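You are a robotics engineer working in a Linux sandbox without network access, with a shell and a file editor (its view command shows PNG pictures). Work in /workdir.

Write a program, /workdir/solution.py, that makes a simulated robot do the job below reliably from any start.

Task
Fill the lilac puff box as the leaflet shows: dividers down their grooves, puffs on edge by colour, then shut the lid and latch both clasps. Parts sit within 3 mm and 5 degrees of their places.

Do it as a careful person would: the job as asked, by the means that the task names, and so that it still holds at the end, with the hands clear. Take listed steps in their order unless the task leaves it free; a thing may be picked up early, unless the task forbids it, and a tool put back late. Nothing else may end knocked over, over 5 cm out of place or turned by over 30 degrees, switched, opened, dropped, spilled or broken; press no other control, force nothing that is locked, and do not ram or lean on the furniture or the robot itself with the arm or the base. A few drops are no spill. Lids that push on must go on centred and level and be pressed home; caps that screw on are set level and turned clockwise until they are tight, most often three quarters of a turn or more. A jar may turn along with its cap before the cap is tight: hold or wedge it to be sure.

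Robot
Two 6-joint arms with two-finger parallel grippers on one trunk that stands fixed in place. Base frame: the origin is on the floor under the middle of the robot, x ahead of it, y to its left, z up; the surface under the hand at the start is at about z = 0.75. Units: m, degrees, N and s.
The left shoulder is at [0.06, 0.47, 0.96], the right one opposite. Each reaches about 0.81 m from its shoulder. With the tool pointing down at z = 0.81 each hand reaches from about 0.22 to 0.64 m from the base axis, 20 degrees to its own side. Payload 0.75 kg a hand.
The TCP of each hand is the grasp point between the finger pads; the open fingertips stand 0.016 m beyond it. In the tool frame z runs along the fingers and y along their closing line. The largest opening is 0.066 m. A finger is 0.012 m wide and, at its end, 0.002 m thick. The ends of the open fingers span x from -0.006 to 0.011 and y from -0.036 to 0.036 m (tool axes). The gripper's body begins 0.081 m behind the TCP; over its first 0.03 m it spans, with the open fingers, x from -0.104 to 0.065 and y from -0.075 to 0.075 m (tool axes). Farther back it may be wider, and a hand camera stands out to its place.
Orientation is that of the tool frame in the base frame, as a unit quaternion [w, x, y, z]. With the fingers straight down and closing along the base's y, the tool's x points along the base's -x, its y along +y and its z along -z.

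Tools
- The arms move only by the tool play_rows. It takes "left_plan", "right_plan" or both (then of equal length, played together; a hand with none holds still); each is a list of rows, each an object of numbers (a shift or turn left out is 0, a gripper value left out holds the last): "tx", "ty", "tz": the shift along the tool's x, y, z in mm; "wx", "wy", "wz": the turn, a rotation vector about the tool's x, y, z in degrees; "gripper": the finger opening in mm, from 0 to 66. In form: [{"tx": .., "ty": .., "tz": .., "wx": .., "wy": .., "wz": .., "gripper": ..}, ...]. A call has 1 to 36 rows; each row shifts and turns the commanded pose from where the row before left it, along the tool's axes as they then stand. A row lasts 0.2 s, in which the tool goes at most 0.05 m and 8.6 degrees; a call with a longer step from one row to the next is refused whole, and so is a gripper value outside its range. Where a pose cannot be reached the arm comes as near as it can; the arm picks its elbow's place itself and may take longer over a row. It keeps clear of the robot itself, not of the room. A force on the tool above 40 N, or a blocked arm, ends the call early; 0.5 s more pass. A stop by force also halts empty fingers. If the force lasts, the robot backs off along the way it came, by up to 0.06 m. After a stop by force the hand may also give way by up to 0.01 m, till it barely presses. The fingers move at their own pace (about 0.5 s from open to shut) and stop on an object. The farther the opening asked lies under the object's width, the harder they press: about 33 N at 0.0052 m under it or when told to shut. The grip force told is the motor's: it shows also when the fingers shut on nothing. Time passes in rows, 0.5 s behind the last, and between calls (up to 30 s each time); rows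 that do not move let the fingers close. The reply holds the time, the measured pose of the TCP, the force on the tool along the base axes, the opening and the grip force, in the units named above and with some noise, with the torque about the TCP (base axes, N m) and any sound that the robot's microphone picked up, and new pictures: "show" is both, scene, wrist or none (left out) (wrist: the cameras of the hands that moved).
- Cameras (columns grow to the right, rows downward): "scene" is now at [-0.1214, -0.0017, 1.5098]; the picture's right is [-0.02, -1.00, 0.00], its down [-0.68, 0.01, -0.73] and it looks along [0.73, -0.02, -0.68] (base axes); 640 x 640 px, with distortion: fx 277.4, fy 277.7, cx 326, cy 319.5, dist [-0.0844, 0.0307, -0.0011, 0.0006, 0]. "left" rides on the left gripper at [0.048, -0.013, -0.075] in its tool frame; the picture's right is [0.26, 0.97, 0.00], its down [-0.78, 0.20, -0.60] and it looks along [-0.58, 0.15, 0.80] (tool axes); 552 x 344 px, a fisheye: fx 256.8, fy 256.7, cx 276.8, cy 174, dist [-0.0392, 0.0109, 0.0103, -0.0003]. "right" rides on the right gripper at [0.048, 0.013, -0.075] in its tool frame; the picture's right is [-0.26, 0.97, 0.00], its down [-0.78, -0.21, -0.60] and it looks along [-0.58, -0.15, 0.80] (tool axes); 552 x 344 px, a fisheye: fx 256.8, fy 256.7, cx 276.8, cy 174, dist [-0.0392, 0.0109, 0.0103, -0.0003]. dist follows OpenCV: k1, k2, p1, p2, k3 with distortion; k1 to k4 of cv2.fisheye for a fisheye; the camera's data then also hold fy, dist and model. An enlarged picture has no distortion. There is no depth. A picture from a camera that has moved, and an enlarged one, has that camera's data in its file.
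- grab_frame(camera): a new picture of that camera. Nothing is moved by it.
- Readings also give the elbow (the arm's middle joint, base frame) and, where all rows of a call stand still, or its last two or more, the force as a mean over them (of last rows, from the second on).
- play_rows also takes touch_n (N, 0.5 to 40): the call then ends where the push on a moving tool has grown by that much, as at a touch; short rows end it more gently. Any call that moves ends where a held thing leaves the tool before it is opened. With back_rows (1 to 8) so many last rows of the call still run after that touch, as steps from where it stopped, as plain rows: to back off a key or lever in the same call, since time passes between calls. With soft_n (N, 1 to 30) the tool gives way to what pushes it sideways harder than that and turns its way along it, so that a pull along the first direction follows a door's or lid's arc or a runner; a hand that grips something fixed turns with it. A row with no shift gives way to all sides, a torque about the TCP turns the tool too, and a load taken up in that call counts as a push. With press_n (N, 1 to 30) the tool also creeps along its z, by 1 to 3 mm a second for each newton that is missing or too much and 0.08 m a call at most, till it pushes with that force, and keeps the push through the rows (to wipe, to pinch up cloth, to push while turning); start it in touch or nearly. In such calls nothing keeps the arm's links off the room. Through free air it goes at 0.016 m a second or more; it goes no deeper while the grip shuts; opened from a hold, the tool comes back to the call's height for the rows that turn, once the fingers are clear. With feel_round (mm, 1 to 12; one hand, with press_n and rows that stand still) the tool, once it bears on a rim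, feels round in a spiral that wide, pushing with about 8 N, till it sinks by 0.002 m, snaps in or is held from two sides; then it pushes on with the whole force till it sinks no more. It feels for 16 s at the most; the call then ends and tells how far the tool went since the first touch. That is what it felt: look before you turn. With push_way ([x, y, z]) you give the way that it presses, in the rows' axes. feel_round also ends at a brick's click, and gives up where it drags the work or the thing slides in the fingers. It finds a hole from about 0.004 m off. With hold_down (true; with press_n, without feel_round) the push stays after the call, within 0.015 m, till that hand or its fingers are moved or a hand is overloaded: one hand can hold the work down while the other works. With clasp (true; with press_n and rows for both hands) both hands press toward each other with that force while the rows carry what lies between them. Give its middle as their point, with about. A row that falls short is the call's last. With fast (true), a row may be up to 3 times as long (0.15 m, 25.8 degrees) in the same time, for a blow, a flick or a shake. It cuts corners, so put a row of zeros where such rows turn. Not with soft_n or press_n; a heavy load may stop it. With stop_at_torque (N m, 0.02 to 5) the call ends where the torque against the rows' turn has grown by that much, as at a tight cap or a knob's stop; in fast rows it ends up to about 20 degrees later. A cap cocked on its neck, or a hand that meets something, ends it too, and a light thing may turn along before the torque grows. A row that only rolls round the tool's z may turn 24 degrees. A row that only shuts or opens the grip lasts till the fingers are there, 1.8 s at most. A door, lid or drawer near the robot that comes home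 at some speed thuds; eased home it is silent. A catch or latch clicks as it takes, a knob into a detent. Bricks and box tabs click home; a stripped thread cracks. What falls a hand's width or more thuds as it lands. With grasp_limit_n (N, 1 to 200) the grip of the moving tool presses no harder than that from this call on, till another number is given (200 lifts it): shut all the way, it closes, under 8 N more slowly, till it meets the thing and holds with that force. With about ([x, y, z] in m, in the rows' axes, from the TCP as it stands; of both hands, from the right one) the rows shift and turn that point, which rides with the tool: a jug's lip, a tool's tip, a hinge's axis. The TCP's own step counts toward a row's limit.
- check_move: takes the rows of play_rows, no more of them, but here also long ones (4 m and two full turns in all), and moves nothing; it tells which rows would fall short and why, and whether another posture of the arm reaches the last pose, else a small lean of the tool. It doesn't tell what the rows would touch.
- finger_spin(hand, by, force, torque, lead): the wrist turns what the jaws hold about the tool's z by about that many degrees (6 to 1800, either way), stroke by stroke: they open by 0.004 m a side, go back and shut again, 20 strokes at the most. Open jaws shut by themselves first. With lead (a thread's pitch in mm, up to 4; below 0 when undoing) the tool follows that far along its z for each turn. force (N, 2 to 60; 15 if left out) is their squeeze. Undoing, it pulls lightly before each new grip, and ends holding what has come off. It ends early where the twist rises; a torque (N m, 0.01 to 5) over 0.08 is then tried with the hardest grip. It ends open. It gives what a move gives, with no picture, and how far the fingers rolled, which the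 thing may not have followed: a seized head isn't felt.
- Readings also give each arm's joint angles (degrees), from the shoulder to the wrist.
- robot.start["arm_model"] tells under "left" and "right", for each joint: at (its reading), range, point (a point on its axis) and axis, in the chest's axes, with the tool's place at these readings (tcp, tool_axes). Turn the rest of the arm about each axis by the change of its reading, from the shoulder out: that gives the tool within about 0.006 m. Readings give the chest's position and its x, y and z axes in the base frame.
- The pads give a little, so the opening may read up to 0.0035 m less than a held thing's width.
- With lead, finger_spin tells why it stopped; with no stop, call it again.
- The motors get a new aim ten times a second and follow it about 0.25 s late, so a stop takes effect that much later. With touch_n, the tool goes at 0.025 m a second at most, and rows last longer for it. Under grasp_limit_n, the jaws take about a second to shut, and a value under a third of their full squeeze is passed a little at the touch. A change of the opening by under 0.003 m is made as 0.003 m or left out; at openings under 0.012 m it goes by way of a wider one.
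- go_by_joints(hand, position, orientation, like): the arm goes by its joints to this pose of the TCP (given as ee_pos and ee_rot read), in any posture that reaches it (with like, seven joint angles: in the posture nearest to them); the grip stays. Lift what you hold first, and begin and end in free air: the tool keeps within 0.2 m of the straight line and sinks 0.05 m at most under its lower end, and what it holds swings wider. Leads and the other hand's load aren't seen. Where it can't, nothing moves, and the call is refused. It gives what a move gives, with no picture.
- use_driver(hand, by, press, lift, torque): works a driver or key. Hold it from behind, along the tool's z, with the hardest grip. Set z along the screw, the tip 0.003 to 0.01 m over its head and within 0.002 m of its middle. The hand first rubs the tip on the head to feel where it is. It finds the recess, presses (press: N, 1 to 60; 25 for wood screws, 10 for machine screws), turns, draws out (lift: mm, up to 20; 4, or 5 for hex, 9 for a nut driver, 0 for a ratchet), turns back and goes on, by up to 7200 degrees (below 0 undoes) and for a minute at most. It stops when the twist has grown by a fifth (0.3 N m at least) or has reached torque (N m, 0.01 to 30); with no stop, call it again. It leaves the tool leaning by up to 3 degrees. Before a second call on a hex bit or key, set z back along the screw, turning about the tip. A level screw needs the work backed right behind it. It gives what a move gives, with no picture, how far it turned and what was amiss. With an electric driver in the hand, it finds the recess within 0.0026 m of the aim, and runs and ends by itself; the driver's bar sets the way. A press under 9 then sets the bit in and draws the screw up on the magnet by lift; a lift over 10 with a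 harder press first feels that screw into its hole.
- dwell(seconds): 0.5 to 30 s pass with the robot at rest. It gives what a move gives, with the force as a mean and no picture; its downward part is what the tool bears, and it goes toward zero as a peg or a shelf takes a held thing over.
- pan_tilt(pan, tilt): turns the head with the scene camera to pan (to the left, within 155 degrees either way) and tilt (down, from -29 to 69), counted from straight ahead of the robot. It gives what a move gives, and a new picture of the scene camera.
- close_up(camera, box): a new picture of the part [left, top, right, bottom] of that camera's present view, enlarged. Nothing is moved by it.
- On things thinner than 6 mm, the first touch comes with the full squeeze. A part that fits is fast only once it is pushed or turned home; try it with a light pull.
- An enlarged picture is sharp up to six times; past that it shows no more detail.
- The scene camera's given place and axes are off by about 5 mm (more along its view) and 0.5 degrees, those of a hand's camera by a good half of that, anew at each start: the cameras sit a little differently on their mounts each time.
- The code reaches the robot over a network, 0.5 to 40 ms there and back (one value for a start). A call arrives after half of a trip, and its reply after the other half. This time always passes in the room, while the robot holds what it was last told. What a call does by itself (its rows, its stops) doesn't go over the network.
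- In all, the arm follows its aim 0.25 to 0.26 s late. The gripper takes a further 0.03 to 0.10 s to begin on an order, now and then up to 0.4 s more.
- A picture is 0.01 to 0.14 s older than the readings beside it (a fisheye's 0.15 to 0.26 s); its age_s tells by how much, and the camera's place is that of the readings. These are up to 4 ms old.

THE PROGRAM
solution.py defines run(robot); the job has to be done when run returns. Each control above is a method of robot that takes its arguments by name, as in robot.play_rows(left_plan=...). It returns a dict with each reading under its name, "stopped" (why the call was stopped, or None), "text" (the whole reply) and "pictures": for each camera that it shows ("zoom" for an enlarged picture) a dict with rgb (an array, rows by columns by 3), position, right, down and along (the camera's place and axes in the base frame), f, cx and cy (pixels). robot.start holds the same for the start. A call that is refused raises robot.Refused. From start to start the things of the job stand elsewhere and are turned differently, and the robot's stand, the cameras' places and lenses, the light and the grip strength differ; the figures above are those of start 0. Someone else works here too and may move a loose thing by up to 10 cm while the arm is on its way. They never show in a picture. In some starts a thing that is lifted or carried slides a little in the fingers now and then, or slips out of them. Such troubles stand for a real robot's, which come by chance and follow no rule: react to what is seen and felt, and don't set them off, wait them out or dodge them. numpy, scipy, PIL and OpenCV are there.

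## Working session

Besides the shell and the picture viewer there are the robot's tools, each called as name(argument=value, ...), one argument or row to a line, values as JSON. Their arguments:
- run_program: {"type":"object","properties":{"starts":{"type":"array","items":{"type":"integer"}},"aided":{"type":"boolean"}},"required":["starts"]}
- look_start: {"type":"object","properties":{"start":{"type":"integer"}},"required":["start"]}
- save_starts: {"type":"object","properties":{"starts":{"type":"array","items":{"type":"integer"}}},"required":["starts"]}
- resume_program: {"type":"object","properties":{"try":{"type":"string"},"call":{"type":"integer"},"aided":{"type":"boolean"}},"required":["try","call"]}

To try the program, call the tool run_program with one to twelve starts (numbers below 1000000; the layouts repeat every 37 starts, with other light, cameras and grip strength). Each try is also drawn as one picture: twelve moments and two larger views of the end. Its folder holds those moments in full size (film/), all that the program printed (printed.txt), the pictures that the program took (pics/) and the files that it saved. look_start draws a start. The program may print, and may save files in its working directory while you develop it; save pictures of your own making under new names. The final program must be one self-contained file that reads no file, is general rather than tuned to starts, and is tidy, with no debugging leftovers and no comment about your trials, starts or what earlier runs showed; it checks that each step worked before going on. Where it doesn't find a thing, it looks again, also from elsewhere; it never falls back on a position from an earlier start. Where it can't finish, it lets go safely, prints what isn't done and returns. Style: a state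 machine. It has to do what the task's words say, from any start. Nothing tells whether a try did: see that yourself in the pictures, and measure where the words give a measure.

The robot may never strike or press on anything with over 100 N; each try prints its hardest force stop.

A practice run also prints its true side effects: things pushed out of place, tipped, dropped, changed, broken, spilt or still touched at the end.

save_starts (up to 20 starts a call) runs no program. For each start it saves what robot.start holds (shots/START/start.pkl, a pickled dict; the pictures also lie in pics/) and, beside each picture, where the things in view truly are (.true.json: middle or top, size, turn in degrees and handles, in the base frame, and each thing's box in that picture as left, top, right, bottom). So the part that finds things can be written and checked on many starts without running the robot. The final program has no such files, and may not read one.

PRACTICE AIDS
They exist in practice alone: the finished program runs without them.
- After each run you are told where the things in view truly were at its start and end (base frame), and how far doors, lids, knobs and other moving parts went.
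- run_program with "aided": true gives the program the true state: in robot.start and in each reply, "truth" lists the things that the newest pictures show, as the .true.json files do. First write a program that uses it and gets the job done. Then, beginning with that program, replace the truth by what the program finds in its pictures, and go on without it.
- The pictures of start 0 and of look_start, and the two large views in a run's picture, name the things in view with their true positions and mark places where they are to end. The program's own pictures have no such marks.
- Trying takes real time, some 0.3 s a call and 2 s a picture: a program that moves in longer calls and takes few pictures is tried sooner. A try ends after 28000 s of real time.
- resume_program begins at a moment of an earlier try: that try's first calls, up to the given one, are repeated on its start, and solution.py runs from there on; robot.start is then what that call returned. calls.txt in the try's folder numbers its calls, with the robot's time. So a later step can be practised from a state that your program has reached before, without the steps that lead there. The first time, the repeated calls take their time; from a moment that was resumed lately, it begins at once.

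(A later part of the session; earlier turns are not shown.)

```bash
cd /workdir && sed -n 680,745p src/job.py; cat src/log.py; cat src/p13.py src/p8.py; cat rec.sh
```

```text
    def lay_aside(self):
        """Puts a puff down, to be taken afresh when its turn comes."""
        puff = self.arm.part
        self.strays.append(Strayed(Puff(puff.colour), self.put_back(self.use(self.arm)), 'was laid aside', laid=True))
        return self.choose

    def view_of(self, place, half):
        """A picture of a place, by which the arm also takes its bearings from the nearest thing."""
        arm, thing = self.arm, min((self.box, self.rack, self.tray), key=lambda thing: apart(thing.pose, place))
        view = arm.picture_of(place, half)
        if thing.name in arm.offsets:
            arm.locate(thing, view)
            view.T = arm.tool @ arm.mount
        return view

    def seek_with(self, place):
        """Gets the arm that is nearest to a place ready to look there."""
        arm = self.use(min(self.arms, key=lambda arm: apart(pose(p=shoulder(arm.name)), place)))
        arm.rise(CRUISE)
        arm.grip(0.066)

    def peer(self, place, height):
        """Takes the hand's camera as nearly straight above a place as the arm allows."""
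        arm = self.arm
        inward = unit((shoulder(arm.name) - place[:3, 3]) * [1, 1, 0])
        ways = []
        for yaw, tilt, short in product(range(-180, 180, 20), (-20, -5, 10), np.arange(0, 0.2, 0.015)):
            R = hand_at(turn('z', yaw), tilt)[:3, :3]
            T = pose(R, raised(place, height)[:3, 3] + short * inward - R @ arm.mount[:3, 3])
            ways.append((1000 * arm.strain(T) + 100 * short + inverse(arm.name, T)[5] ** 2, T))
        arm.travel(min(ways, key=lambda way: way[0])[1])

    def patches(self, part, view, place):
        """Where a puff's colour shows in a picture, nearest to a place first; known puffs don't count."""
        for colour, P in self.known_puffs():
            if colour == part.colour:
                part.blank(view, inv(view.T) @ P)
        return sorted(part.patches(view), key=lambda T: apart(T, place))

    def sight(self, stray, half, wide):
        """Updates the place of a stray puff from a picture, sought anywhere in it or only nearby; tells whether it showed."""
        view, part = self.view_of(stray.place, half), stray.part
        guesses = [sighted(view.T[:3, 3], patch @ stance, floor + part.height(stance))
                   for patch in self.patches(part, view, stray.place)[:3]
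                   for stance in part.stances for floor in (0.003, 0.02, 0.05)]
        seen = self.arm.spot(part, guesses if wide is ANYHOW else [stray.place], view, FALLEN, wide)
        if seen is not None:
            resting = self.box.floor(seen[:3, 3]) + part.height(seen)
            stray.place = seen if seen[2, 3] - TABLE > resting + 0.006 else sighted(view.T[:3, 3], seen, resting)
        log('    stray', seen is not None and fmt(inv(self.box.pose) @ stray.place), seen is not None and self.box.pose[:3, :3].T @ seen[:3, 1])
        return seen is not None

    def find_puff(self):
        """Looks down on where a puff was last known, from high up and then from nearer."""
        stray = self.strays[0]
        part = stray.part = Puff(stray.part.colour)
        self.spend('fetching back a ' + part.name, 14)
        for height, half in ((0.29, 0.9), (0.23, 0.6)):
            self.seek_with(stray.place)
            self.peer(stray.place, height)
            if not self.sight(stray, half, ANYHOW):
                return self.scan_table
        k = min(self.free_places(part.colour), key=lambda k: apart(self.place(k), stray.place))
        off = inv(self.place(k)) @ stray.place
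        near = np.all(np.abs(off[:3, 3] - (0, -0.003 * (-1) ** k, 0)) < (0.022, 0.006, 0.006))

# ======== dev logging layer
import pickle,traceback
np.set_printoptions(precision=2,suppress=True,linewidth=200)
LOG=[];LAST={}
def fmt(T): v=to_vec(T);return '%s %s'%((v[:3]*1000).round(1),np.degrees(v[3:]).round(1))
_print=print
def print(*a):
    LAST['lines']=LAST.get('lines',0)+1
    if LAST['lines']==20000: raise SystemError('too many lines')
    s=' '.join(map(str,a));open('out.txt','a').write(s+'\n')
    if s.startswith(('Trouble','Giving','Not done','Done','EXC','ROOM','DROP')): _print(s)
log=print
_fi=Fit.__init__
def _fit(self,*a,**k): _fi(self,*a,**k);LAST['fit']=self;LAST.get('fits',[]).append(self)
Fit.__init__=_fit
def _entry(a,v):
    if not hasattr(v,'no'):
        v.no=len(LOG);v.im=np.clip(v.rgb[:,:,::-1]*(190/v.white.max()),0,255).astype(np.uint8).copy()
        LOG.append(dict(arm=a.name,state=LAST.get('state'),jpg=cv2.imencode('.jpg',v.rgb,[1,97,cv2.IMWRITE_JPEG_SAMPLING_FACTOR,cv2.IMWRITE_JPEG_SAMPLING_FACTOR_444])[1],cast=v.cast,f=v.f,c=v.c,tool=a.tool,mount=a.mount,q=a.q,base=a.base,offset=a.offset,width=a.width,part=a.part and a.part.name,held0=a.held,poses={t.name:t.pose for t in LAST['things']},dividers=set(LAST['things'][0].dividers),lid=LAST['things'][0].lid))
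    return LOG[v.no]
def _mark(v,col):
    f=LAST['fit']
    for p,k in zip(v.pixels(apply(f.T,f.found[:,:3])),f.met):
        if abs(p).max()<3000: cv2.circle(v.im,(int(p[0]*16),int(p[1]*16)),14,col if k else (0,0,255),-1,cv2.LINE_AA,4)
    cv2.imwrite('d%03d.jpg'%v.no,v.im)
_loc=Arm.locate
def _locate(a,th,v,**k):
    e=_entry(a,v);ok=_loc(a,th,v,**k);f=LAST['fit'];e.update(T=f.T,thing=th.name,pose=th.pose,tool1=a.tool,ok=ok);_mark(v,(0,160,0))
    print('  %d'%v.no,a.name[0],th.name,'ok' if ok else 'NO',k or '','s %.2f n %d'%(f.share,f.count),'moved',(f.x[6:]*[1000,1000,57]).round(1),'tip',fmt(inv(th.pose)@a.tool@TIP@DOWN));return ok
Arm.locate=_locate
_ins=Arm.inspect
def _inspect(a,v):
    e=_entry(a,v);h=a.held;_ins(a,v);ok=a.trust==1;f=LAST['fit'];e['held']=a.held;_mark(v,(255,100,0))
    print('  %d    held'%v.no,'ok' if ok else 'NO %.2f'%a.trust,'s %.2f n %d'%(f.share,f.count),'by',fmt(inv(h)@a.held),'at',fmt(inv(LAST['things'][0].pose)@a.tool@a.held));return ok
Arm.inspect=_inspect
_sp=Arm.spot
def _spot(a,part,guesses,v,*r,**k):
    e=_entry(a,v);LAST['fits']=[];T=_sp(a,part,guesses,v,*r,**k);fits=LAST.pop('fits')
    if not fits: print('  %d    spot'%v.no,'no guess');cv2.imwrite('d%03d.jpg'%v.no,v.im);return T
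    f=LAST['fit']=max(fits,key=lambda f:f.share*(f.count>=15));e.setdefault('spots',[]).append((part.name,guesses[0],T));_mark(v,(255,0,255))
    print('  %d    spot'%v.no,part.name,'s %.2f n %d'%(f.share,f.count),T is not None and fmt(inv(guesses[0])@T));return T
Arm.spot=_spot
_ma=LooseDivider.match
def _match(part,v,*r):
    q,P=_ma(part,v,*r)
    if 'job' in LAST and LAST['state']=='pick_divider':
        a=LAST['job'].arm
        e=_entry(a,v);e.setdefault('matches',[]).append((v.T,r,q,P));_mark(v,(255,0,255));print('  %d    match'%v.no)
    return q,P
LooseDivider.match=_match
_ia=LooseDivider.in_the_air
def _air(part,v,g):
    P=_ia(part,v,g);_entry(LAST['job'].other(LAST['job'].arm),v).update(camera=v.T,guess=g)
    for Q,c in((g,(0,200,255)),(P,(255,0,255))):
        if Q is not None: cv2.polylines(v.im,[np.rint(v.project(apply(Q,part.corners)).clip(-3000,3000)).astype(np.int32)],True,c,1,cv2.LINE_AA)
    cv2.imwrite('d%03d.jpg'%v.no,v.im);print('  %d    air'%v.no);return P
LooseDivider.in_the_air=_air
_si=LooseDivider.sightings
def _sightings(part,views,seats):
    R=list(_si(part,views,seats))
    for v in views:
        _entry(LAST['job'].arm,v).update(camera=v.T,seats=seats)
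        for q,P in sorted(R,key=lambda r:-r[0])[:3][::-1]:
            uv=v.project(apply(P,part.corners));cv2.polylines(v.im,[np.rint(uv.clip(-3000,3000)).astype(np.int32)],True,(255,0,255) if q==max(r[0] for r in R) else (0,200,255),1,cv2.LINE_AA)
        cv2.imwrite('d%03d.jpg'%v.no,v.im)
    print('  %d %d    sightings'%(views[0].no,views[1].no),sorted([round(float(r[0]),2) for r in R])[::-1][:6]);return R
LooseDivider.sightings=_sightings
def _snap(job):
    d={k:v for k,v in job.__dict__.items() if k not in('robot','arms','left','right','arm','scene','first_scene')}
    d['armstate']={a.name:{k:v for k,v in a.__dict__.items() if k not in('robot','reply','lens')} for a in job.arms};d['armname']=getattr(job,'arm',job.left).name
    return d
def _plain(o):
    if isinstance(o,np.ndarray): return ('nd',o.round(6).tolist())
    if isinstance(o,(np.floating,np.integer,np.bool_)): return o.item()
    if isinstance(o,Counter): return ('counter',dict(o))
    if isinstance(o,dict): return {k:_plain(v) for k,v in o.items()}
    if isinstance(o,list): return [_plain(v) for v in o]
    if isinstance(o,(Box,Rack,Tray,Puff,Divider,Strayed)): return ('obj',type(o).__name__,{k:_plain(v) for k,v in o.__dict__.items() if k not in('rim','lid_rim','ribs')})
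    return o
def _unplain(o):
    if isinstance(o,tuple) and o and o[0]=='nd': return np.array(o[1])
    if isinstance(o,tuple) and o and o[0]=='counter': return Counter(o[1])
    if isinstance(o,tuple) and o and o[0]=='obj':
        c=globals()[o[1]];x=c() if c in(Box,Rack,Tray) else c.__new__(c);x.__dict__.update(_unplain(o[2]));return x
    if isinstance(o,dict): return {k:_unplain(v) for k,v in o.items()}
    if isinstance(o,list): return [_unplain(v) for v in o]
    return o
class _Count:
    def __init__(s,r,n): s.r=r;s.n=n;s.Refused=r.Refused;s.start=r.start;s.clock=0
    def __getattr__(s,k):
        f=getattr(s.r,k)
        def g(**kw):
            s.n+=1;r=f(**kw);s.clock=r.get('clock',s.clock)
            if r.get('truth'): LAST['truth']=r['truth']
            if r.get('heard'): print('  heard',r['heard'])
            if r.get('stopped'): print('  stopped',r['stopped'])
            return r
        return g
def _wrap(name):
    f=getattr(Job,name)
    def g(job):
        LAST['state']=name;r=job.robot;LAST['n']=LAST.get('n',0)+1
        if LAST['n']>700: raise SystemError('too many states')
        if name!='choose': print('STATE',name,'call',r.n,'t %.0f'%r.clock,'goal',job.goal)
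        if name in('shut_lid','latch','finish'): trace(r,name)
        open('states.txt','a').write(repr((r.n,name,_plain(_snap(job))))+'\n')
        return f(job)
    setattr(Job,name,g)
for _n in 'regroup make_room check_divider check_puffs begin survey choose finish fetch_divider seat_divider fetch_puff pass_puff pass_divider seat_puff drop_puff lift_misplaced shut_lid latch find_puff find_divider scan_table pick_puff pick_divider lay_aside'.split():
    if hasattr(Job,_n): _wrap(_n)
_fot=find_on_table
def find_on_table(v,t,o):
    T=_fot(v,t,o);cv2.imwrite('s%03d.jpg'%len(LOG),np.clip(v.rgb[:,:,::-1]*(190/v.white.max()),0,255).astype(np.uint8));print('  survey',t.name,T is not None and fmt(T));return T
def _score(robot):
    t=robot.grab_frame(camera='scene')['truth'];t=t['things'] if isinstance(t,dict) else t
    d=np.array([x['centre'] for x in t if x['name']=='divider']);b=[x for x in t if 'box' in x['name']][0]
    B=flat_pose(*b['centre'][:2],0.781,b['yaw']+90)@shift(0.0021)
    if len(d)==5 and abs(apply(inv(B),d)[:,0]).max()<0.003:
        e=apply(inv(B),d);e=e[np.argsort(-e[:,1])];print('TRUE mean of dividers',e.mean(0)*1000);B=B@flat_pose(e[:,0].mean()/3,e[:,1].mean()/2,0,-np.degrees(np.polyfit(e[:,1],e[:,0],1)[0]))
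    o=[]
    for x in t:
        p=apply(inv(B),x['centre'])
        if x['name']=='divider': k=np.argmin(abs(p[1]-np.array(GROOVES)));e=p-[0,GROOVES[k],0];n='D%d'%k
        elif 'cushion' in x['name']: k=min((i for i in range(12) if PLACES[i][0] in x['name']),key=lambda i:abs(p[1]-PLACES[i][1]));e=p-[0,PLACES[k][1],0];n='P%d'%k
        else: continue
        o.append((np.linalg.norm(e)*1000,n,e*1000,(x['yaw']-yaw_of(B)+45)%90-45,x['tilt']))
    for r in sorted(o,key=lambda r:(r[1][0],int(r[1][1:]))): print('TRUE',r[1],r[2].round(1),'%.0f'%r[3],r[4])
    print('Done score: n %d worst'%len(o),' '.join('%s %.1f'%(r[1],r[0]) for r in sorted(o,key=lambda r:-r[0])[:3]),'yaw %.0f'%max(abs(r[3]) for r in o))
def trace(robot,tag=''):
    if 'truth' not in LAST and 'truth' not in robot.start: return
    t=robot.grab_frame(camera='scene')['truth'];t=t['things'] if isinstance(t,dict) else t
    d=np.array([x['centre'] for x in t if x['name']=='divider']);b=[x for x in t if 'box' in x['name']]
    if not b: return print('TRACE',tag,'box hidden')
    b=b[0];B=flat_pose(*b['centre'][:2],0.781,b['yaw']+90)@shift(0.0021)
    P=np.array([x['centre'] for x in t if 'cushion' in x['name']]);o=''
    e=apply(inv(B),d) if len(d) else []
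    if len(e)>2 and abs(e[:,0]).max()<0.005:
        B=B@flat_pose(0,0,0,-np.degrees(np.polyfit(e[:,1],e[:,0],1)[0]));P=apply(inv(B),P);P=P[np.argsort(-P[:,1])]
        o='div %.1f puffs %s mean %.1f'%(1000*e[:,0].mean(),' '.join('%.0f'%x for x in 1000*P[:,0]),1000*P[:,0].mean())
    print('TRACE',tag,'box',(np.array(b['centre'])*1000).round(),'%.1f'%yaw_of(B),'tilt',b['tilt'],o)
def tips(arm,tag=''):
    T=inv(LAST['things'][0].pose)@arm.tool;w=arm.width/2
    t=apply(T,[(0.0038,w,0.0164),(0.0038,-w,0.0164)]);t=t[np.argsort(t[:,0])]
    print('   ',tag,'near',(t[0]*1000).round(1),'far',(t[1]*1000).round(1),'al %.1f'%np.degrees(np.arctan2(t[1,2]-t[0,2],t[1,0]-t[0,0])),'w %.1f'%(arm.width*1000),arm.reply[arm.name+'_gripper_force'],'F',(LAST['things'][0].pose[:3,:3].T@arm.force).round(1))
_send=Arm.send
def _sendlog(a,rows,**k):
    try: _send(a,rows,**k)
    finally:
        if LAST.get('state')=='latch' and (a.tool@TIP)[2,3]<TABLE+0.09: tips(a,str(rows[0].get('gripper','P' if 'press_n' in k else ''))[:4])
        if LAST.get('state')=='latch' and (a.tool@TIP)[2,3]<TABLE+0.075:
            open('press.txt','a').write(repr((a.name,rows,{x:(list(map(float,y)) if x=='push_way' else y) for x,y in k.items()},a.q.tolist(),a.force.tolist(),a.reply[a.name+'_ft_torque']))+'\n')
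            if globals().get('TRACE'): trace(a.robot)
Arm.send=_sendlog
def run(robot):
    R=globals().get('RESUME');robot=_Count(robot,R[0] if R else 0)
    if R: robot.start=dict(robot.dwell(seconds=0.5),pictures={n:robot.grab_frame(camera=n)['pictures'][n] for n in SIDE})
    job=LAST['job']=Job(robot)
    if R:
        d=_unplain(R[2])
        for a in job.arms:
            q,w=a.q,a.width;a.__dict__.update(d['armstate'][a.name]);a.q,a.width=q,w
            if a.cast is not None: a.cast=np.float32(a.cast)
        job.arm=getattr(job,d.pop('armname'));d.pop('armstate');job.__dict__.update(d);job.begin=getattr(job,R[1])
    LAST['things']=(job.box,job.rack,job.tray)
    try:
        if 'probe' in globals(): probe(job)
        else: job.run()
    except Exception: print('EXC',traceback.format_exc())
    finally:
        if 'truth' in robot.start or 'truth' in LAST: _score(robot)
        print('END t %.0f'%robot.clock,'box',job.box.pose is not None and fmt(job.box.pose));pickle.dump(LOG,open('log.pkl','wb'))

# dev: the belief of a thing jumps while the arm is on its way, as if it had been moved
_ap=Job.approach
def _jump(j,thing):
    if 'rng2' not in LAST: LAST['rng2']=np.random.default_rng(int(abs(j.robot.start['right_ee_pos'][0])*1e4)+7);LAST['jumps']=Counter()
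    rng=LAST['rng2'];key=(thing.name,LAST['state'])
    if thing.seen and LAST['jumps'][key]<1 and rng.random()<JUMP_P.get(LAST['state'],0):
        LAST['jumps'][key]+=1;a=rng.uniform(0,2*np.pi);d=rng.uniform(0.03,0.1);t=rng.uniform(-12,12)
        thing.pose=shift(d*np.cos(a),d*np.sin(a))@thing.pose@turn('z',t);print('DROP jump',key,'%.0f %.0f mm %.0f deg'%(1000*d*np.cos(a),1000*d*np.sin(a),t))
def _approach(j,thing,goal): _jump(j,thing);return _ap(j,thing,goal)
Job.approach=_approach
_la=Job.latch
def _latch(j): LAST['state']='latch';_jump(j,j.box);return _la(j)
Job.latch=_latch
JUMP_P=dict(fetch_divider=0.25,seat_divider=0.2,fetch_puff=0.1,seat_puff=0.1,shut_lid=0.5,latch=0.25)

# dev: the fingers open by themselves now and then
def truth_now(robot):
    t=robot.grab_frame(camera='scene').get('truth',[]);return t['things'] if isinstance(t,dict) else t
def tell(robot,name,tag):
    B=LAST['things'][0].pose
    c=[x for x in truth_now(robot) if (x['name']=='divider' if name=='divider' else 'cushion' in x['name'] and name.split()[0] in x['name'])]
    print('   ',tag,name,[(tuple((apply(inv(B),x['centre'])*1000).round().astype(int).tolist()),round(x['yaw']-yaw_of(B)),x['tilt']) for x in c])
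_send2=Arm.send
def _sendslip(a,rows,**k):
    if 'rng' not in LAST: LAST['rng']=np.random.default_rng(int(abs(a.robot.start['right_ee_pos'][0])*1e4)+SEED);LAST['drops']=0
    rng=LAST['rng']
    if a.part is not None and isinstance(a.part,DROP_KINDS) and LAST['state'] in DROP_STATES:
        if not hasattr(a.part,'fuse'): a.part.fuse=int(rng.integers(2,FUSE)) if rng.random()<DROP_P and LAST['drops']<MAX_DROPS else 10**6
        moving=[i for i,r in enumerate(rows) if 'wx' in r]
        if len(rows)>3 and a.part.fuse<len(moving) and not k and not any('gripper' in r for r in rows) and not (LAST['state'].startswith('pass_') and all(x.part for x in LAST['job'].arms)):
            n=min(moving[a.part.fuse],32);a.part.fuse=10**6;LAST['drops']+=1
            rows=[dict(r) for r in (rows+[STILL]*3)[:n+3]];rows[n]['gripper']=min(66,1000*a.width+16);name=a.part.name
            a.robot.play_rows(**{a.name+'_plan':rows});a.robot.play_rows(**{a.name+'_plan':[{'gripper':0},STILL,STILL]})
            a.wait(1.0);a.lose_track();print('DROP',name,'in',LAST['state'],a.name,'at',fmt(inv(LAST['things'][0].pose)@a.tool@a.held));tell(a.robot,name,'lies')
            a.check_hold();return
        a.part.fuse-=min(len(moving),a.part.fuse)
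    _send2(a,rows,**k)
Arm.send=_sendslip
def _told(name):
    f=getattr(Job,name)
    def g(j):
        name=j.strays[0].part.name;tell(j.robot,name,'before');r=f(j);tell(j.robot,name,'after');return r
    setattr(Job,name,g)
_told('pick_puff');_told('pick_divider')
SEED=1;DROP_KINDS=(Puff,);DROP_P=0.4;FUSE=20;MAX_DROPS=4;DROP_STATES=('seat_puff',)
#!/bin/bash
# recovery digest of a run
grep -n "DROP\|lies\|Trouble\|stray \|grip \|before\|after\|reached\|width\|scan\|offered\|carry\|    held 0\|sightings\|Giving\|STATE \(pass_\|lay_aside\|lift_mis\)\|heard thud\|EXC" runs/$1/out.txt | awk -v a=${2:-0} -v b=${3:-99999} -F: '$1>=a && $1<=b' | cut -c1-${4:-150}
```

```bash
cd /workdir && sed -n 1,330p src/things.py
```

```text
# ---------------------------------------------------------------- the things, in their own frames

TABLE = 0.75
GROOVES = [0.088, 0.044, 0.0, -0.044, -0.088]
SEAT_HEIGHT = 0.031
RIM_HEIGHT = 0.058
CLASPS = [0.075, -0.075]
PUFF_RADIUS = 0.027
PUFF_TINTS = {'brown': (0.40, -0.21), 'purple': (0.28, 0.64), 'pink': (0.73, 0.23),
              'yellow': (0.20, -1.27), 'green': (-0.60, -0.44), 'blue': (-0.50, 0.30)}
RIBBON_WIDTH = 26
FACET = 22.5
LEAFLET_ORDER = ['brown', 'purple', 'pink', 'yellow', 'green', 'blue']
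PLACES = [(colour, 0.11 - 0.044 * k + side) for k, colour in enumerate(LEAFLET_ORDER) for side in (0.0088, -0.0088)]
HINGE = shift(0.053, 0, 0.0582)
WIDE = 0.03
DIVIDER_GRIP = 0.009
PUFF_GRIP = 0.018


def edge_points(a, b, inward, spacing):
    side = line_points(a, b, spacing)
    return np.hstack([side, np.tile(inward, (len(side), 1))])


def frame_lines(half_x, half_y, z, gap, spacing):
    """The four straight sides of a level rectangle, with inward directions."""
    sides = [((s * half_x, gap - half_y, z), (s * half_x, half_y - gap, z), (-s, 0, 0)) for s in (-1, 1)]
    sides += [((gap - half_x, s * half_y, z), (half_x - gap, s * half_y, z), (0, -s, 0)) for s in (-1, 1)]
    return np.vstack([edge_points(*side, spacing) for side in sides])


def moved_lines(T, lines):
    return np.hstack([apply(T, lines[:, :3])] + [lines[:, k:k + 3] @ T[:3, :3].T for k in range(3, lines.shape[1], 3)])


def lid_pose(angle):
    return HINGE @ turn('y', angle) @ inv(HINGE)


def stepped_outline(eye, steps):
    """The outline of a stack of slabs; steps are (half x, half y, z) of their edges."""
    lines = []
    for axis, s in ((0, -1), (0, 1), (1, -1), (1, 1)):
        step = max(steps, key=lambda e: (e[axis] - s * eye[axis]) / (eye[2] - e[2]))
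        a, b, inward = np.array(step, float), np.array(step, float), np.zeros(3)
        a[axis] = b[axis] = s * step[axis]
        b[1 - axis] -= 0.004
        a[1 - axis] = -b[1 - axis]
        inward[axis] = -s
        lines.append(edge_points(a, b, inward, 0.006))
    return np.vstack(lines)


def hull_lines(eye, corners, spacing):
    """The outline of a convex body as the eye sees it, with inward directions."""
    rays = unit(corners - eye)
    axes = np.linalg.svd(rays.mean(0)[None])[2]
    seen = rays @ axes[1:].T / np.maximum(rays @ unit(rays.mean(0)), 0.05)[:, None]
    hull = corners[cv2.convexHull(seen.astype(np.float32), returnPoints=False)[:, 0]]
    lines = np.vstack([line_points(a, b, spacing) for a, b in zip(hull, np.roll(hull, -1, 0))])
    return np.hstack([lines, unit(corners.mean(0) - lines[:, :3])])


def corners_of(xs, ys, zs):
    return np.array([(x, y, z) for x in xs for y in ys for z in zs], float)


def band_lines(eye, centre, count=48):
    """The part of a puff's dark band that faces the eye; the puff's axis is y."""
    a = np.linspace(0, 2 * np.pi, count, endpoint=False)
    out = np.column_stack([np.cos(a), 0 * a, np.sin(a)])
    points = centre + PUFF_RADIUS * out
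    lines = np.hstack([points, np.column_stack([-np.sin(a), 0 * a, np.cos(a)])])
    return lines[np.sum(unit(eye - points) * out, 1) > 0.4]


PUFF_SHAPE = (0.0222, 0.0045, 0.008)


def puff_outline(eye, count=56):
    """Points, directions and inward normals of a puff's outline as the eye sees it."""
    flat, round_, half = PUFF_SHAPE
    sight = unit(-eye)
    u = unit(np.cross(sight, [1e-3, 1, 0]))
    a = np.linspace(0, 2 * np.pi, 720, endpoint=False)[:, None]
    across = np.cos(a) * u + np.sin(a) * np.cross(sight, u)
    n = across
    for _ in range(4):
        stretched = n * [round_, half, round_]
        points = flat * unit(n * [1, 0, 1] + 1e-9) + unit(stretched) * [round_, half, round_]
        size = np.sum(points * across, 1) / (np.linalg.norm(eye) + points @ sight)
        n = unit(across - size[:, None] * sight)
    seen = (points - eye) / ((points - eye) @ sight)[:, None]
    run = np.r_[0, np.cumsum(np.linalg.norm(np.diff(seen, axis=0), axis=1))]
    run = run / run[-1] + 1.5 * a[:, 0] / (2 * np.pi)
    at = np.linspace(0, run[-1], count, endpoint=False)
    points, n = (np.column_stack([np.interp(at, run, c) for c in v.T]) for v in (points, n))
    return np.hstack([points, unit(np.cross(n, points - eye)), -n])


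def in_sight(points, eye):
    """Which points, in the box's frame, are not hidden behind a wall or a divider."""
    inside = np.all(np.abs(points) < (0.049, 0.133, RIM_HEIGHT), 1)
    passing = points + (eye - points) * (RIM_HEIGHT - points[:, 2:]) / (eye[2] - points[:, 2:])
    middle = (np.floor(points[:, 1] / 0.044) + 0.5) * 0.044
    return ~inside | (np.abs(passing[:, 0]) < 0.0462) & (np.abs(passing[:, 1] - middle) < 0.0205)


class Divider:
    """A plate that the hand's camera sees almost edge on: its first picture, taken at a known depth, tells how
    it lies between the pads, and later ones how it has slid in their plane."""
    name = 'divider'
    thinnest, thickest, narrow, squash = 0.0005, 0.004, 1.0, 0.95
    play = np.r_[0.002, 0.0005, 0.00002, np.radians([0.7, 0.7, 0.5]), 0.15]
    later_play = np.r_[0.002, 0.00002, 0.002, np.radians([0.02, 2, 0.02]), 0.1]
    half = np.array([0.0465, 0.00115, 0.027])

    def edges(self, view, T, reach):
        eye, (x, y, z) = inv(T)[:3, 3], self.half
        s = np.sign(eye[1])
        sides = [((0.005 - x, d, z), (x - 0.005, d, z), 0.003) for d in (-y, y)]
        sides += [((0.002 - x, s * y, -z), (x - 0.002, s * y, -z), 0.003)]
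        for end in (-x, x):
            sides.append(((end, s * y, 0.002 - z), (end, s * y, z - 0.005), 0.002))
            if eye[0] / end > 1.1:
                sides.append(((end, -s * y, 0.002 - z), (end, -s * y, z - 0.005), 0.002))
                sides.append(((end, -y / 3, -z), (end, y / 3, -z), 0.0002))
        lines = np.vstack([line_points(*side) for side in sides])
        return find_steps(view, view.tones, T, lines, reach, 0.04)

    @staticmethod
    def regrip(u, tilt):
        """A way for another hand to take it, picked by three numbers u between -1 and 1: a turn of its frame, and the tool's pose."""
        spin = turn('y', 180 * (u[1] > 0)) @ turn('z', 180 * (u[2] > 0))
        return spin, hand_at(spin @ shift(0.012 * u[0], 0, DIVIDER_GRIP), tilt)


class LooseDivider(Divider):
    """A divider as it shows from any side, to be found and taken up again."""
    corners = corners_of((-1, 1), (0,), (-1, 1))[[0, 2, 3, 1]] * Divider.half
    face = corners_of(np.linspace(-0.8, 0.8, 7), (0,), np.linspace(-0.3, 0.7, 4)) * Divider.half
    doubt = np.r_[0.005, 0.004, 0.005, np.radians([7, 7, 7])]

    def edges(self, view, T, reach):
        eye, (x, y, z) = inv(T)[:3, 3], self.half
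        near, lines = np.sign(eye[1]) * y, []
        for s in (-1, 1):
            faces = (near, -near) if s * eye[2] > z + 0.5 * abs(eye[1]) else (-near,) if s * eye[2] > z else (near,)
            lines += [line_points((0.004 - x, face, s * z), (x - 0.004, face, s * z), 0.004) for face in faces]
            face = -near if s * eye[0] > x else near
            lines.append(line_points((s * x, face, 0.004 - z), (s * x, face, z - 0.004), 0.0025))
        lines, P = np.vstack(lines), view.T @ T
        sunk = (apply(P, lines[:, :3])[:, 2] < TABLE + 0.018) & (abs(P[2, 1]) < 0.3) & (P[2, 3] > TABLE + 0.02)
        return find_steps(view, view.tones, T, lines[~sunk], reach, 0.03)

    def guesses(self, view):
        """Poses near the table in which it would fill plain pale patches of a picture."""
        pale = cv2.GaussianBlur(np.nan_to_num(view.shade - 3 * view.vivid, nan=-3), (0, 0), 1.0)
        found, kept = [], []
        for level in np.r_[-1.0:-0.2:0.1, -0.2:0.4:0.02]:
            for quad, first in product(quadrangles(pale > level), (0, 1)):
                rays = view.rays(np.roll(quad, first, 0))[:, :2].copy()
                solved = cv2.solvePnPGeneric(self.corners[:, [0, 2, 1]].copy(), rays, np.eye(3), None, flags=cv2.SOLVEPNP_IPPE)
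                found += [(miss[0] * view.f[0], view.T @ from_vec(np.r_[t[:, 0], r[:, 0]]) @ turn('x', 90)) for r, t, miss in zip(*solved[1:])]
        for miss, P in sorted(found, key=lambda guess: guess[0]):
            fresh = all(np.linalg.norm((P - Q)[:3, 3]) > 0.01 or np.abs(np.diag(inv(Q) @ P)).min() < 0.96 for Q in kept)
            if miss < 6 and -0.04 < self.clearance(P) < 0.08 and fresh:
                kept.append(P)
        return kept

    def match(self, view, guess, doubt, reach):
        """How well it shows near a guessed pose, from 0 to 1, and its pose there; what is hidden counts half."""
        fit = Fit(view, self.edges, lambda x: inv(view.T) @ guess @ from_vec(x), doubt, reach)
        coloured = np.mean(sample(view.vivid, view.pixels(apply(fit.T, self.face))[None]) > 0.15)
        shown = np.sum(fit.met * np.sqrt(fit.found[:, 7])) * min((1 - coloured) / 0.7, 1)
        return (shown + 0.5 * max(50 - len(fit.found), 0)) / max(len(fit.found), 50), view.T @ fit.T

    def sightings(self, views, seats):
        """How well two pictures agree on poses, found from its outline or near some seats, and those poses."""
        cocked = [P @ shift(z=0.01 * abs(s)) @ turn('y', 12 * s) for P in seats for s in (0, -1, 1)]
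        for first, second in (views, views[::-1]):
            for guess in self.guesses(first) + cocked:
                quality, P = self.match(first, guess, self.doubt, 10)
                if quality > 0.55:
                    other, P = self.match(second, P, 0.4 * self.doubt, 6)
                    quality, P = self.match(first, P, 0.4 * self.doubt, 6)
                    if self.clearance(P) > -0.012:
                        yield (quality + other) / 2, self.on_table(P)

    def in_the_air(self, view, guess):
        """Its pose near a rough guess, before dark parts of the robot too, or None; a fit edge on tells nothing."""
        view.hidden = np.zeros((view.h, view.w), bool)
        starts = [guess @ from_vec(RANDOM.normal(size=6) * self.doubt * (1.4, 2.7, 1.4, 0.8, 0.6, 0.6)) for _ in range(80)]
        found = [self.match(view, start, 0.7 * self.doubt, 18) for start in starts]
        quality, P = max(found, key=lambda fit: fit[0] * (abs(unit((inv(fit[1]) @ view.T)[:3, 3])[1]) > 0.12))
        return P if quality > 0.62 else None

    def clearance(self, P):
        """How far its lowest corner is above the table."""
        return apply(P, self.corners)[:, 2].min() - TABLE

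    def on_table(self, P):
        """A pose raised out of the table, where it was seen too low."""
        return shift(z=max(self.half[1] - self.clearance(P), 0)) @ P

    def gap(self, points):
        return gap_to_block(points, self.half)

    def by_faces(self, P, u):
        """Ways to take it at P, as for a puff; a hand that comes askew will have to pass it on."""
        across = np.sign(u[0]) * P[:3, 1]
        along = downward(across, 50 * u[1])
        sideways, slopes_ = np.cross(across, along), along @ P[:3, [0, 2]]
        rim = np.min(self.half[[0, 2]] / (np.abs(slopes_) + 1e-6), 1, keepdims=True)
        tips = P[:3, 3] - (rim - 0.018) * along + 0.018 * u[2] * sideways
        tilt = np.degrees(np.arcsin(np.sign(slopes_[:, 1:]) * (sideways @ P[:3, 2:3]).clip(-1, 1)))
        poses = tool_poses(across, along, tips)
        return 0.018 + 0.004 * u[4], poses, poses, np.minimum(((tilt - 14) / 16) ** 2, 8) + u[2] ** 2

    def by_rim(self, P, u):
        """Likewise across its long edges, near an end, so that the other hand has room in the middle."""
        across = np.sign(u[0]) * P[:3, 2]
        along = downward(across, 40 * u[1])
        tips = P[:3, 3] + 0.028 * np.sign(u[2]) * P[:3, 0] + 0.001 * along
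        poses = tool_poses(across, along, tips)
        return 0.0635 + 0.0025 * u[4], poses, poses, 6 + 20 * (along @ P[:3, :1]) ** 2 + (u[4] - 1) ** 2 / 2


class Puff:
    """A foam disc whose axis is y; a grip makes it thinner, or narrower along its x."""
    thinnest, thickest, narrow, squash = 0.005, 0.018, 1.0, 0.97
    play = later_play = np.r_[0.002, 0.0007, 0.002, np.radians([1.5, 0.01, 1.5]), 0.1]
    stances = [turn('z', yaw) @ turn('x', lean) for lean, step in ((0, 30), (30, 45), (60, 72), (90, 360))
               for yaw in range(0, 360 if lean else 180, step)]

    def __init__(self, colour):
        self.colour, self.name, self.covering = colour, colour + ' puff', None

    def uncovered(self, rows, eye):
        """Leaves out the points that the covering fingers hide."""
        if self.covering is None:
            return rows
        held, opening = self.covering
        return rows[~behind_fingers(apply(held, rows[:, :3]), apply(held, eye), opening)]

    def likeness(self, view):
        if self.colour not in view.likenesses:
            want = np.float32(PUFF_TINTS[self.colour])
            size = np.linalg.norm(want)
            along, across = view.hue @ want / size, view.hue @ (want[::-1] * np.float32([1, -1])) / size
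            view.likenesses[self.colour] = (np.minimum(along, size) - np.minimum(np.abs(across), 0.5)) / size
        return view.likenesses[self.colour]

    def colouring(self, view):
        return np.clip(self.likeness(view), 0, 1)

    def patch(self, eye):
        return patch_of(self.uncovered(puff_outline(eye), eye), 0.0015)

    def edges(self, view, T, reach):
        eye = np.linalg.inv(T)[:3, 3]
        rows = find_steps(view, self.likeness(view), T, puff_outline(eye), reach, 0.05)
        band = band_lines(eye, np.zeros(3), 72)
        if len(band):
            rows = np.vstack([rows, find_ridges(view, view.darkness, T, band, 0.002, reach, 0.08)])
        if view.box is not None:
            rows = rows[in_sight(apply(inv(view.box) @ T, rows[:, :3]), inv(view.box)[:3, 3])]
        return self.uncovered(rows, eye)

    def blank(self, view, T):
        """Leaves a known puff of this colour out of all later fits to a picture."""
        if T[2, 3] > 0.04:
            outline = view.pixels(apply(T, 1.03 * puff_outline(inv(T)[:3, 3])[:, :3]))
            cv2.fillConvexPoly(self.likeness(view), np.rint(outline).astype(np.int32), float('nan'))

    def patches(self, view):
        """Frames at a height near the table where patches of this colour and about this size show."""
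        coloured = cv2.morphologyEx((self.colouring(view) > 0.62).astype(np.uint8), cv2.MORPH_OPEN, np.ones((3, 3), np.uint8))
        coloured = cv2.morphologyEx(coloured, cv2.MORPH_CLOSE, np.ones((9, 9), np.uint8))
        stats, middles = (a[1:] for a in cv2.connectedComponentsWithStats(coloured)[2:])
        rays = view.rays(middles) @ view.T[:3, :3].T
        depths = (TABLE + 0.04 - view.T[2, 3]) / np.minimum(rays[:, 2], -1e-3)
        areas = stats[:, cv2.CC_STAT_AREA] * (depths / view.f[0]) ** 2
        return [pose(p=view.T[:3, 3] + d * ray) for d, ray, area in zip(depths, rays, areas) if 0.0002 < area < 0.008 and d < 1.3]

    @staticmethod
    def height(P):
        """How far the middle of a puff at P is above its lowest point."""
        return PUFF_SHAPE[2] + (PUFF_RADIUS - PUFF_SHAPE[2]) * np.hypot(P[0, 1], P[1, 1])

    @staticmethod
    def gap(points):
        flat, round_, half = PUFF_SHAPE
        section = np.stack([np.hypot(points[..., 0], points[..., 2]), points[..., 1]], -1)
        return gap_to_block(section, (flat, half - round_)) - round_

    @staticmethod
    def by_faces(P, u):
        """Ways to take a puff at P, each picked by seven numbers u between -1 and 1: the openings, the tool's
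        poses on the way in and at the end, and how poorly they hold."""
        across, opening = np.sign(u[0]) * P[:3, 1], 0.023 + 0.005 * u[4]
        along = downward(across, 45 * u[1])
        tips = P[:3, 3] - (0.017 + 0.003 * u[2]) * along + 0.35 * (opening - 0.016) * u[3] * across
        return opening, tool_poses(across, along, tips), tool_poses(across, along, tips), u[2] ** 2

    @staticmethod
    def by_rim(P, u):
        """Likewise across its rim; on the way in, a finger may roll it away from a wall."""
        across = np.cos(np.pi * u[0]) * P[:3, 0] + np.sin(np.pi * u[0]) * P[:3, 2]
        along, aside = downward(across, 45 * u[1]), 0.014 * u[3] ** 3 * across
        tips = P[:3, 3] + (0.002 + 0.004 * u[2]) * along + aside + 0.003 * u[6] * np.cross(across, along)
        entry = tips - (0.016 * along + 0.5 * (1 + u[5]) * aside) * (1 - (along @ P[:3, 1:2]) ** 2)
        poor = 4 + 2 * (u[2] - 0.5) ** 2 + 3 * u[3] ** 6 + u[6] ** 2
        return 0.061 + 0.005 * u[4], tool_poses(across, along, entry), tool_poses(across, along, tips), poor

    @staticmethod
    def regrip(u, tilt):
        """As for a divider; the other hand comes square to the fingers that hold its rim."""
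        spin = turn('y', 20 * u[0] + 180 * (u[1] > 0)) @ turn('z', 180 * (u[2] > 0))
        return spin, hand_at(spin @ shift(z=PUFF_GRIP), tilt)

    def ribbon(self, view, T):
        """The angle about the axis at which the ribbon breaks the dark band, or None."""
        eye = inv(T)[:3, 3]
        angles = np.degrees(np.arctan2(eye[0], eye[2])) + np.arange(-52, 45, 0.5)
        a, y = np.radians(angles), np.array([[-0.55], [-0.4], [0.4], [0.55], [-0.1], [0.0], [0.1]])
        r = PUFF_SHAPE[0] + PUFF_SHAPE[1] * np.sqrt(1 - y * y)
        rim = np.dstack([r * np.sin(a), PUFF_SHAPE[2] * self.squash * y + 0 * a, r * np.cos(a)])
```

```bash
cd /workdir && ./rec.sh 052_start7 0 99999 140 | head -90; echo; grep -n "CORRECT\|    down" runs/052_start7/out.txt | head -30
```

```text
44:DROP jump ('rack', 'fetch_divider') -19 89 mm -8 deg
64:DROP jump ('box', 'fetch_divider') 31 -34 mm -9 deg
138:DROP jump ('box', 'seat_divider') -32 -8 mm 11 deg
160:STATE pass_puff call 254 t 390 goal 1
183:DROP jump ('tray', 'fetch_puff') -53 75 mm 6 deg
189:Trouble: the brown puff does not show in its slot
194:    stray [ 162.5 -345.9   39.3] [-1.   0.4  9.8] [-0.17  0.99 -0.02]
197:    stray [ 163.  -344.3   37.2] [-1.7 13.8  9.7] [-0.17  0.99 -0.01]
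199:    grip 0.0 24.3 [ 163.2 -345.6   54.2] [-0.5 -0.   9.9] entry [0. 0. 0.]
202:    stray [ 163.  -343.9   33.6] [-1.4 13.8 10. ] [-0.18  0.98 -0.  ]
203:    grip 0.0 26.5 [ 163.3 -345.9   50.6] [-0.2 -0.  10.1] entry [0. 0. 0.]
206:    stray [ 163.1 -344.2   33.5] [-1.4 13.8  9.9] [-0.17  0.98 -0.  ]
207:    reached [0.2 0.9 0.7] [ 0.  -0.  -0.1]
208:    width 0.0099
209:STATE pass_puff call 327 t 496 goal 0
233:Trouble: the purple puff does not show in its slot
238:    stray [  -4.3 -315.4   41.9] [-0.5 -1.2  9.7] [-0.17  0.99 -0.01]
241:    stray [  -0.8 -315.7   40.8] [  34.     1.8 -167. ] [ 0.17 -0.99  0.01]
243:    grip 0.1 24.9 [   0.  -317.1   57.9] [-0.9  1.8  9.7] entry [0. 0. 0.]
246:    stray [   0.9 -316.4   37.2] [  33.9    3.  -167. ] [ 0.17 -0.99 -0.  ]
247:    grip 0.1 26.1 [   1.9 -318.8   54.2] [-0.1  1.8  9.8] entry [0. 0. 0.]
250:    stray [   1.3 -316.4   37.1] [  33.8    3.  -166.7] [ 0.17 -0.98  0.  ]
251:    reached [-0.  -0.2  1.1] [-0.  -0.1  0.2]
252:    width 0.0099
253:STATE pass_puff call 383 t 584 goal 2
319:STATE lift_misplaced call 477 t 708 goal 4
361:STATE lift_misplaced call 551 t 799 goal 5
422:STATE lift_misplaced call 637 t 904 goal 7
426:Trouble: the yellow puff leaves the fingers no room
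431:    stray [ -0.4 -11.5  31. ] [ -0.1   0.9 179. ] [-0.02 -1.    0.01]
434:    stray [ -0.1 -11.6  31. ] [ -0.4 -24.   -0.7] [ 0.01  1.   -0.  ]
436:    grip 6.3 60.2 [  0.3 -11.7  30.6] [ 14.8 -12.2  88.2] entry [  0.     0.02 -14.56]
439:    stray [-0.3 -9.5 30.9] [  5.1 -24.1  -0.9] [-0.    1.    0.09]
440:    reached [-0.3  0.4  0.4] [-0.  -0.  -0.1]
441:    width 0.0447
443:STATE pass_puff call 667 t 957 goal 6
465:STATE lay_aside call 692 t 1003 goal 6
468:STATE lift_misplaced call 699 t 1016 goal 6
473:Trouble: the purple puff leaves the fingers no room
478:    stray [-0.8 58.1 31. ] [  -0.6    0.6 -179.9] [ 0.   -1.   -0.01]
481:    stray [-0.8 58.1 31. ] [-0.2  3.   0. ] [-0.  1. -0.]
483:    grip 4.6 59.9 [-1.2 58.3 28.1] [ -6.6  -6.2 -89.8] entry [  0.     0.26 -15.7 ]
486:    stray [-0.3 54.2 31. ] [-2.3  3.  -0.9] [ 0.01  1.   -0.04]
487:    reached [-0.7  1.4 -0.8] [-0.2 -0.2 -0. ]
488:    width 0.0447
490:STATE pass_puff call 733 t 1079 goal 3
494:Trouble: the fingers shut on no purple puff in the hand-over
500:STATE pass_puff call 751 t 1115 goal 3
544:STATE lift_misplaced call 796 t 1192 goal 3
549:Trouble: the yellow puff leaves the fingers no room
554:    stray [  4.8 -26.9  29.7] [ 21.3 -14.4  -2.4] [-0.01  0.93  0.36]
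557:    stray [  4.8 -27.   29.7] [20.9  8.6  2. ] [-0.01  0.93  0.36]
559:    grip 4.4 61.0 [  1.2 -26.1  26.1] [ 0.6 -2.2 90. ] entry [  0.    -0.97 -14.28]
562:    stray [  4.6 -26.1  29.7] [21.5  8.6  2. ] [-0.01  0.93  0.37]
563:    reached [ 0.4 -0.6 -0.1] [-0.1 -0.  -0. ]
564:    width 0.0447
566:STATE pass_puff call 828 t 1244 goal 6
583:STATE pass_puff call 848 t 1281 goal 6
607:STATE lift_misplaced call 890 t 1339 goal 6
627:STATE lift_misplaced call 918 t 1371 goal 2
645:STATE lift_misplaced call 944 t 1403 goal 4
667:STATE lift_misplaced call 986 t 1454 goal 2
685:STATE lift_misplaced call 1011 t 1483 goal 5
690:Trouble: the purple puff leaves the fingers no room
695:    stray [-1.3 74.3 31. ] [  44.     0.7 -173.6] [ 0.02 -1.   -0.  ]
698:    stray [-1.3 74.1 31. ] [ -15.    -0.3 -178.4] [ 0.02 -1.    0.  ]
700:    grip 5.2 56.0 [-0.5 73.5 29.6] [  1.4  -3.3 -89. ] entry [  0.    -0.29 -15.99]
703:    stray [-1.6 74.9 31. ] [ -15.    -1.6 -178.6] [ 0.02 -1.    0.02]
704:    reached [-0.5 -0.7 -0.7] [0.  0.1 0.1]
705:    width 0.0451
707:STATE pass_puff call 1041 t 1535 goal 2
711:Trouble: the fingers shut on no purple puff in the hand-over
717:STATE pass_puff call 1060 t 1571 goal 2
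721:Trouble: the fingers shut on no purple puff in the hand-over
727:STATE pass_puff call 1080 t 1615 goal 2
773:STATE lift_misplaced call 1128 t 1693 goal 2
777:Trouble: the purple puff leaves the fingers no room
782:    stray [ 2.9 76.5 31. ] [ -15.7    0.3 -178.5] [ 0.01 -1.   -0.  ]
785:    stray [ 3.  76.4 31. ] [  30.3    0.7 -176.6] [ 0.02 -1.   -0.01]
787:    grip 5.8 57.3 [ 5.8 77.2 28.7] [  9.   -1.6 -88.7] entry [  0.    -2.3  -15.91]
790:    stray [ 1.4 76.1 31. ] [-30.5   2.5 177.1] [-0.01 -1.    0.03]
791:    reached [-0.7  0.1 -0.3] [-0.1  0.  -0. ]
792:    width 0.0456
794:STATE pass_puff call 1156 t 1746 goal 2
821:STATE pass_puff call 1181 t 1796 goal 2
827:DROP jump ('box', 'seat_puff') 19 -52 mm 3 deg
828:Trouble: the left arm cannot reach [ 0.42 -0.04  0.89]
855:    stray [  7.7 397.4  42.1] [52.8 66.  83.9] [-0.25 -0.03  0.97]
858:    stray [  7.8 395.8  36.6] [ 12.9 107.8 131.4] [-0.03 -0.19  0.98]
860:    grip 4.2 62.5 [  8.1 396.5  32.5] [ 10.4  -3.  -27.8] entry [ 0.    0.   -0.07]

320:CORRECT 4 [-0.3 -1.7  0. ] [-1.  0.  0.]
322:    down [-0.6 -1.9 18. ] [ 0.  -3.8 -0.1]
362:CORRECT 4 [1.8 0.4 0. ] [-0.5 -0.   0.2]
364:    down [ 2.5 -0.8 19.5] [ 0.  -4.3  0.1]
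423:CORRECT 6 [-0.2  2.3  0. ] [-0.3 -0.  -0.5]
425:    down [ 0.2 -0.1 21.6] [ 0.4 -4.1  0. ]
469:CORRECT 3 [0.4 1.5 0. ] [-0.3  0.   0. ]
472:    down [ 1.2  3.9 24.3] [  0.6 -12.4  -0. ]
545:CORRECT 7 [4.2 2.7 0. ] [ 1.2  0.3 -7.1]
548:    down [ 5.2  2.3 20.6] [ 0.2 -4.  -0.3]
608:CORRECT 2 [-1.7 -0.3  0. ] [-0.2  0.   0.5]
611:    down [-1.3 -0.6 20. ] [  0.2 -16.2   0.2]
628:CORRECT 4 [-0.1 -2.1  0. ] [-1.1  0.   0.3]
631:    down [ 0.2 -1.4 19.8] [ 0.1 -3.9 -0.4]
646:CORRECT 2 [-2.2  0.6  0. ] [-0.7 -0.   0.7]
649:    down [-1.5 -1.9 18.7] [  0. -16.  -0.]
668:CORRECT 5 [-0.4 -1.5  0. ] [-1.1 -0.   0.1]
671:    down [-0.6  2.1 20.3] [ 0.1 -4.2 -0.1]
686:CORRECT 2 [-1.6 -1.1  0. ] [-0.5  0.   0.6]
689:    down [-1.4 -0.9 22.3] [  0.1 -16.2   0.3]
774:CORRECT 2 [2.4 1.  0. ] [-0.6 -0.   0.2]
776:    down [ 3.   2.9 28.1] [  1.1 -20.7   0.3]
935:CORRECT 8 [-0.   1.7  0. ] [-0.2  0.   0.5]
937:    down [ 0.4 -1.5 19.4] [ 0.3 -4.  -0.1]
994:CORRECT 11 [-1.1  1.8  0. ] [-0.3 -0.   0.2]
996:    down [-0.5  1.4 20.6] [ 0.2 -4.2  0. ]
1013:CORRECT 11 [-0.3  1.9  0. ] [ 0.4 -0.   0.3]
1015:    down [ 0.2  1.7 20.4] [-0.1 -4.   0. ]
```

```bash
cd /workdir && for r in 046 047 048 049 052; do for d in runs/${r}_start*; do echo -n "$(basename $d) c$(grep -c CORRECT $d/out.txt) nr$(grep -c 'no room' $d/out.txt) t$(grep -c Trouble $d/out.txt) | "; done; echo; done; python t58.py 042 049 2>/dev/null | head -8; cat t58.py | head -40
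```

```text
046_start* c nr t | 
047_start* c nr t | 
048_start19 c0 nr0 t0 | 048_start4 c0 nr0 t0 | 
049_start202 c6 nr1 t2 | 049_start215 c3 nr0 t0 | 049_start227 c5 nr0 t1 | 049_start23 c17 nr3 t5 | 049_start242 c3 nr0 t0 | 049_start25 c7 nr0 t0 | 049_start282 c8 nr1 t2 | 049_start295 c1 nr0 t0 | 049_start298 c12 nr2 t3 | 049_start33 c5 nr0 t0 | 049_start34 c9 nr0 t0 | 049_start36 c5 nr0 t0 | 
052_start0 c5 nr3 t18 | 052_start13 c3 nr2 t3 | 052_start19 c5 nr0 t1 | 052_start21 c2 nr0 t0 | 052_start24 c4 nr0 t4 | 052_start7 c14 nr5 t11 | 
230 puffs
   all 230 seen [ 0.05 -0.08] [0.76 0.66] true [-0.11 -0.15] [0.97 0.8 ] diff [-0.16 -0.07] [0.74 0.51] pre-seen 0.51 0.68 slope [np.float64(0.83), np.float64(0.95)]
  left 194 seen [ 0.08 -0.08] [0.77 0.67] true [-0.05 -0.17] [0.97 0.8 ] diff [-0.13 -0.09] [0.71 0.48] pre-seen 0.47 0.67 slope [np.float64(0.87), np.float64(0.94)]
 right 36 seen [-0.08 -0.06] [0.72 0.55] true [-0.42 -0.06] [0.92 0.84] diff [-0.34  0.  ] [0.88 0.63] pre-seen 0.75 0.68 slope [np.float64(0.57), np.float64(1.0)]
  even 115 seen [0.11 0.02] [0.77 0.62] true [-0.06 -0.08] [0.98 0.82] diff [-0.17 -0.1 ] [0.73 0.53] pre-seen 0.49 0.68 slope [np.float64(0.86), np.float64(1.0)]
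   odd 115 seen [ 0.   -0.18] [0.76 0.68] true [-0.15 -0.23] [0.96 0.78] diff [-0.15 -0.05] [0.75 0.49] pre-seen 0.54 0.68 slope [np.float64(0.8), np.float64(0.91)]
  lidL 190 seen [ 0.07 -0.09] [0.75 0.65] true [-0.1  -0.17] [0.95 0.77] diff [-0.17 -0.08] [0.75 0.51] pre-seen 0.51 0.68 slope [np.float64(0.81), np.float64(0.9)]
  lidR 40 seen [-0.01 -0.04] [0.82 0.7 ] true [-0.13 -0.08] [1.06 0.95] diff [-0.12 -0.03] [0.72 0.52] pre-seen 0.53 0.66 slope [np.float64(0.94), np.float64(1.13)]
import re,glob,numpy as np,sys
np.set_printoptions(precision=2,suppress=True,linewidth=200)
rows=[];first=[];corr=[]
for f in sorted(sum((glob.glob(f'runs/{p}*/out.txt') for p in sys.argv[1:]),[])):
    s=open(f).read()
    if 'Done: the box' not in s or 'TRUE P9' not in s: continue
    seen={};new=None
    for l in s.split('\n'):
        m=re.match(r'AT (\w+) (\d+)',l)
        if m: new=int(m[2])
        if l.startswith('CORRECT'): wascorr=True
        if l.startswith('STATE fetch_puff'): wascorr=False
        m=re.match(r'SEEN (\w+) (\d+) \[(.*?)\]',l)
        if m:
            k=int(m[2]);v=np.array(m[3].split(),float)[:2];seen[k]=(m[1],v)
            if k==new: (corr if wascorr else first).append((m[1]=='left',k%2,*v));new=None
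    pre=re.search(r'TRACE shut_lid.*puffs (.*) mean',s);pre=np.array(pre[1].split(),float) if pre else np.full(10,np.nan)
    lid=re.search(r'LID (\w+)',s)[1]
    for m in re.finditer(r'TRUE P(\d+) \[(.*?)\]',s):
        k=int(m[1]);rows.append((seen[k][0]=='left',k,*seen[k][1],*np.array(m[2].split(),float)[:2],pre[k] if len(pre)==10 else np.nan,lid=='left'))
R=np.array(rows,float);print(len(R),'puffs')
for name,m in(('all',R[:,0]>-1),('left',R[:,0]==1),('right',R[:,0]==0),('even',R[:,1]%2==0),('odd',R[:,1]%2==1),('lidL',R[:,7]==1),('lidR',R[:,7]==0),('k<4',R[:,1]<4),('k>5',R[:,1]>5)):
    r=R[m];d=r[:,4:6]-r[:,2:4];print('%6s'%name,len(r),'seen',r[:,2:4].mean(0),r[:,2:4].std(0),'true',r[:,4:6].mean(0),r[:,4:6].std(0),'diff',d.mean(0),d.std(0),'pre-seen %.2f %.2f'%(np.nanmean(r[:,6]-r[:,2]),np.nanstd(r[:,6]-r[:,2])),'slope',[round(np.polyfit(r[:,2+i],r[:,4+i],1)[0],2) for i in(0,1)])
for n,A in(('first',np.array(first,float)),('corr',np.array(corr,float))):
    for a in(0,1):
        for e in(0,1):
            r=A[(A[:,0]==a)&(A[:,1]==e)][:,2:]
            if len(r): print(n,'left' if a else 'right','odd' if e else 'even',len(r),'med',np.median(r,0),'mad',1.48*np.median(abs(r-np.median(r,0)),0),'>1.7: %.2f >1.3: %.2f'%((np.linalg.norm(r,axis=1)>1.7).mean(),(np.linalg.norm(r,axis=1)>1.3).mean()))grep: runs/046_start*/out.txt: No such file or directory
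grep: runs/046_start*/out.txt: No such file or directory
grep: runs/046_start*/out.txt: No such file or directory
grep: runs/047_start*/out.txt: No such file or directory
grep: runs/047_start*/out.txt: No such file or directory
grep: runs/047_start*/out.txt: No such file or directory
```

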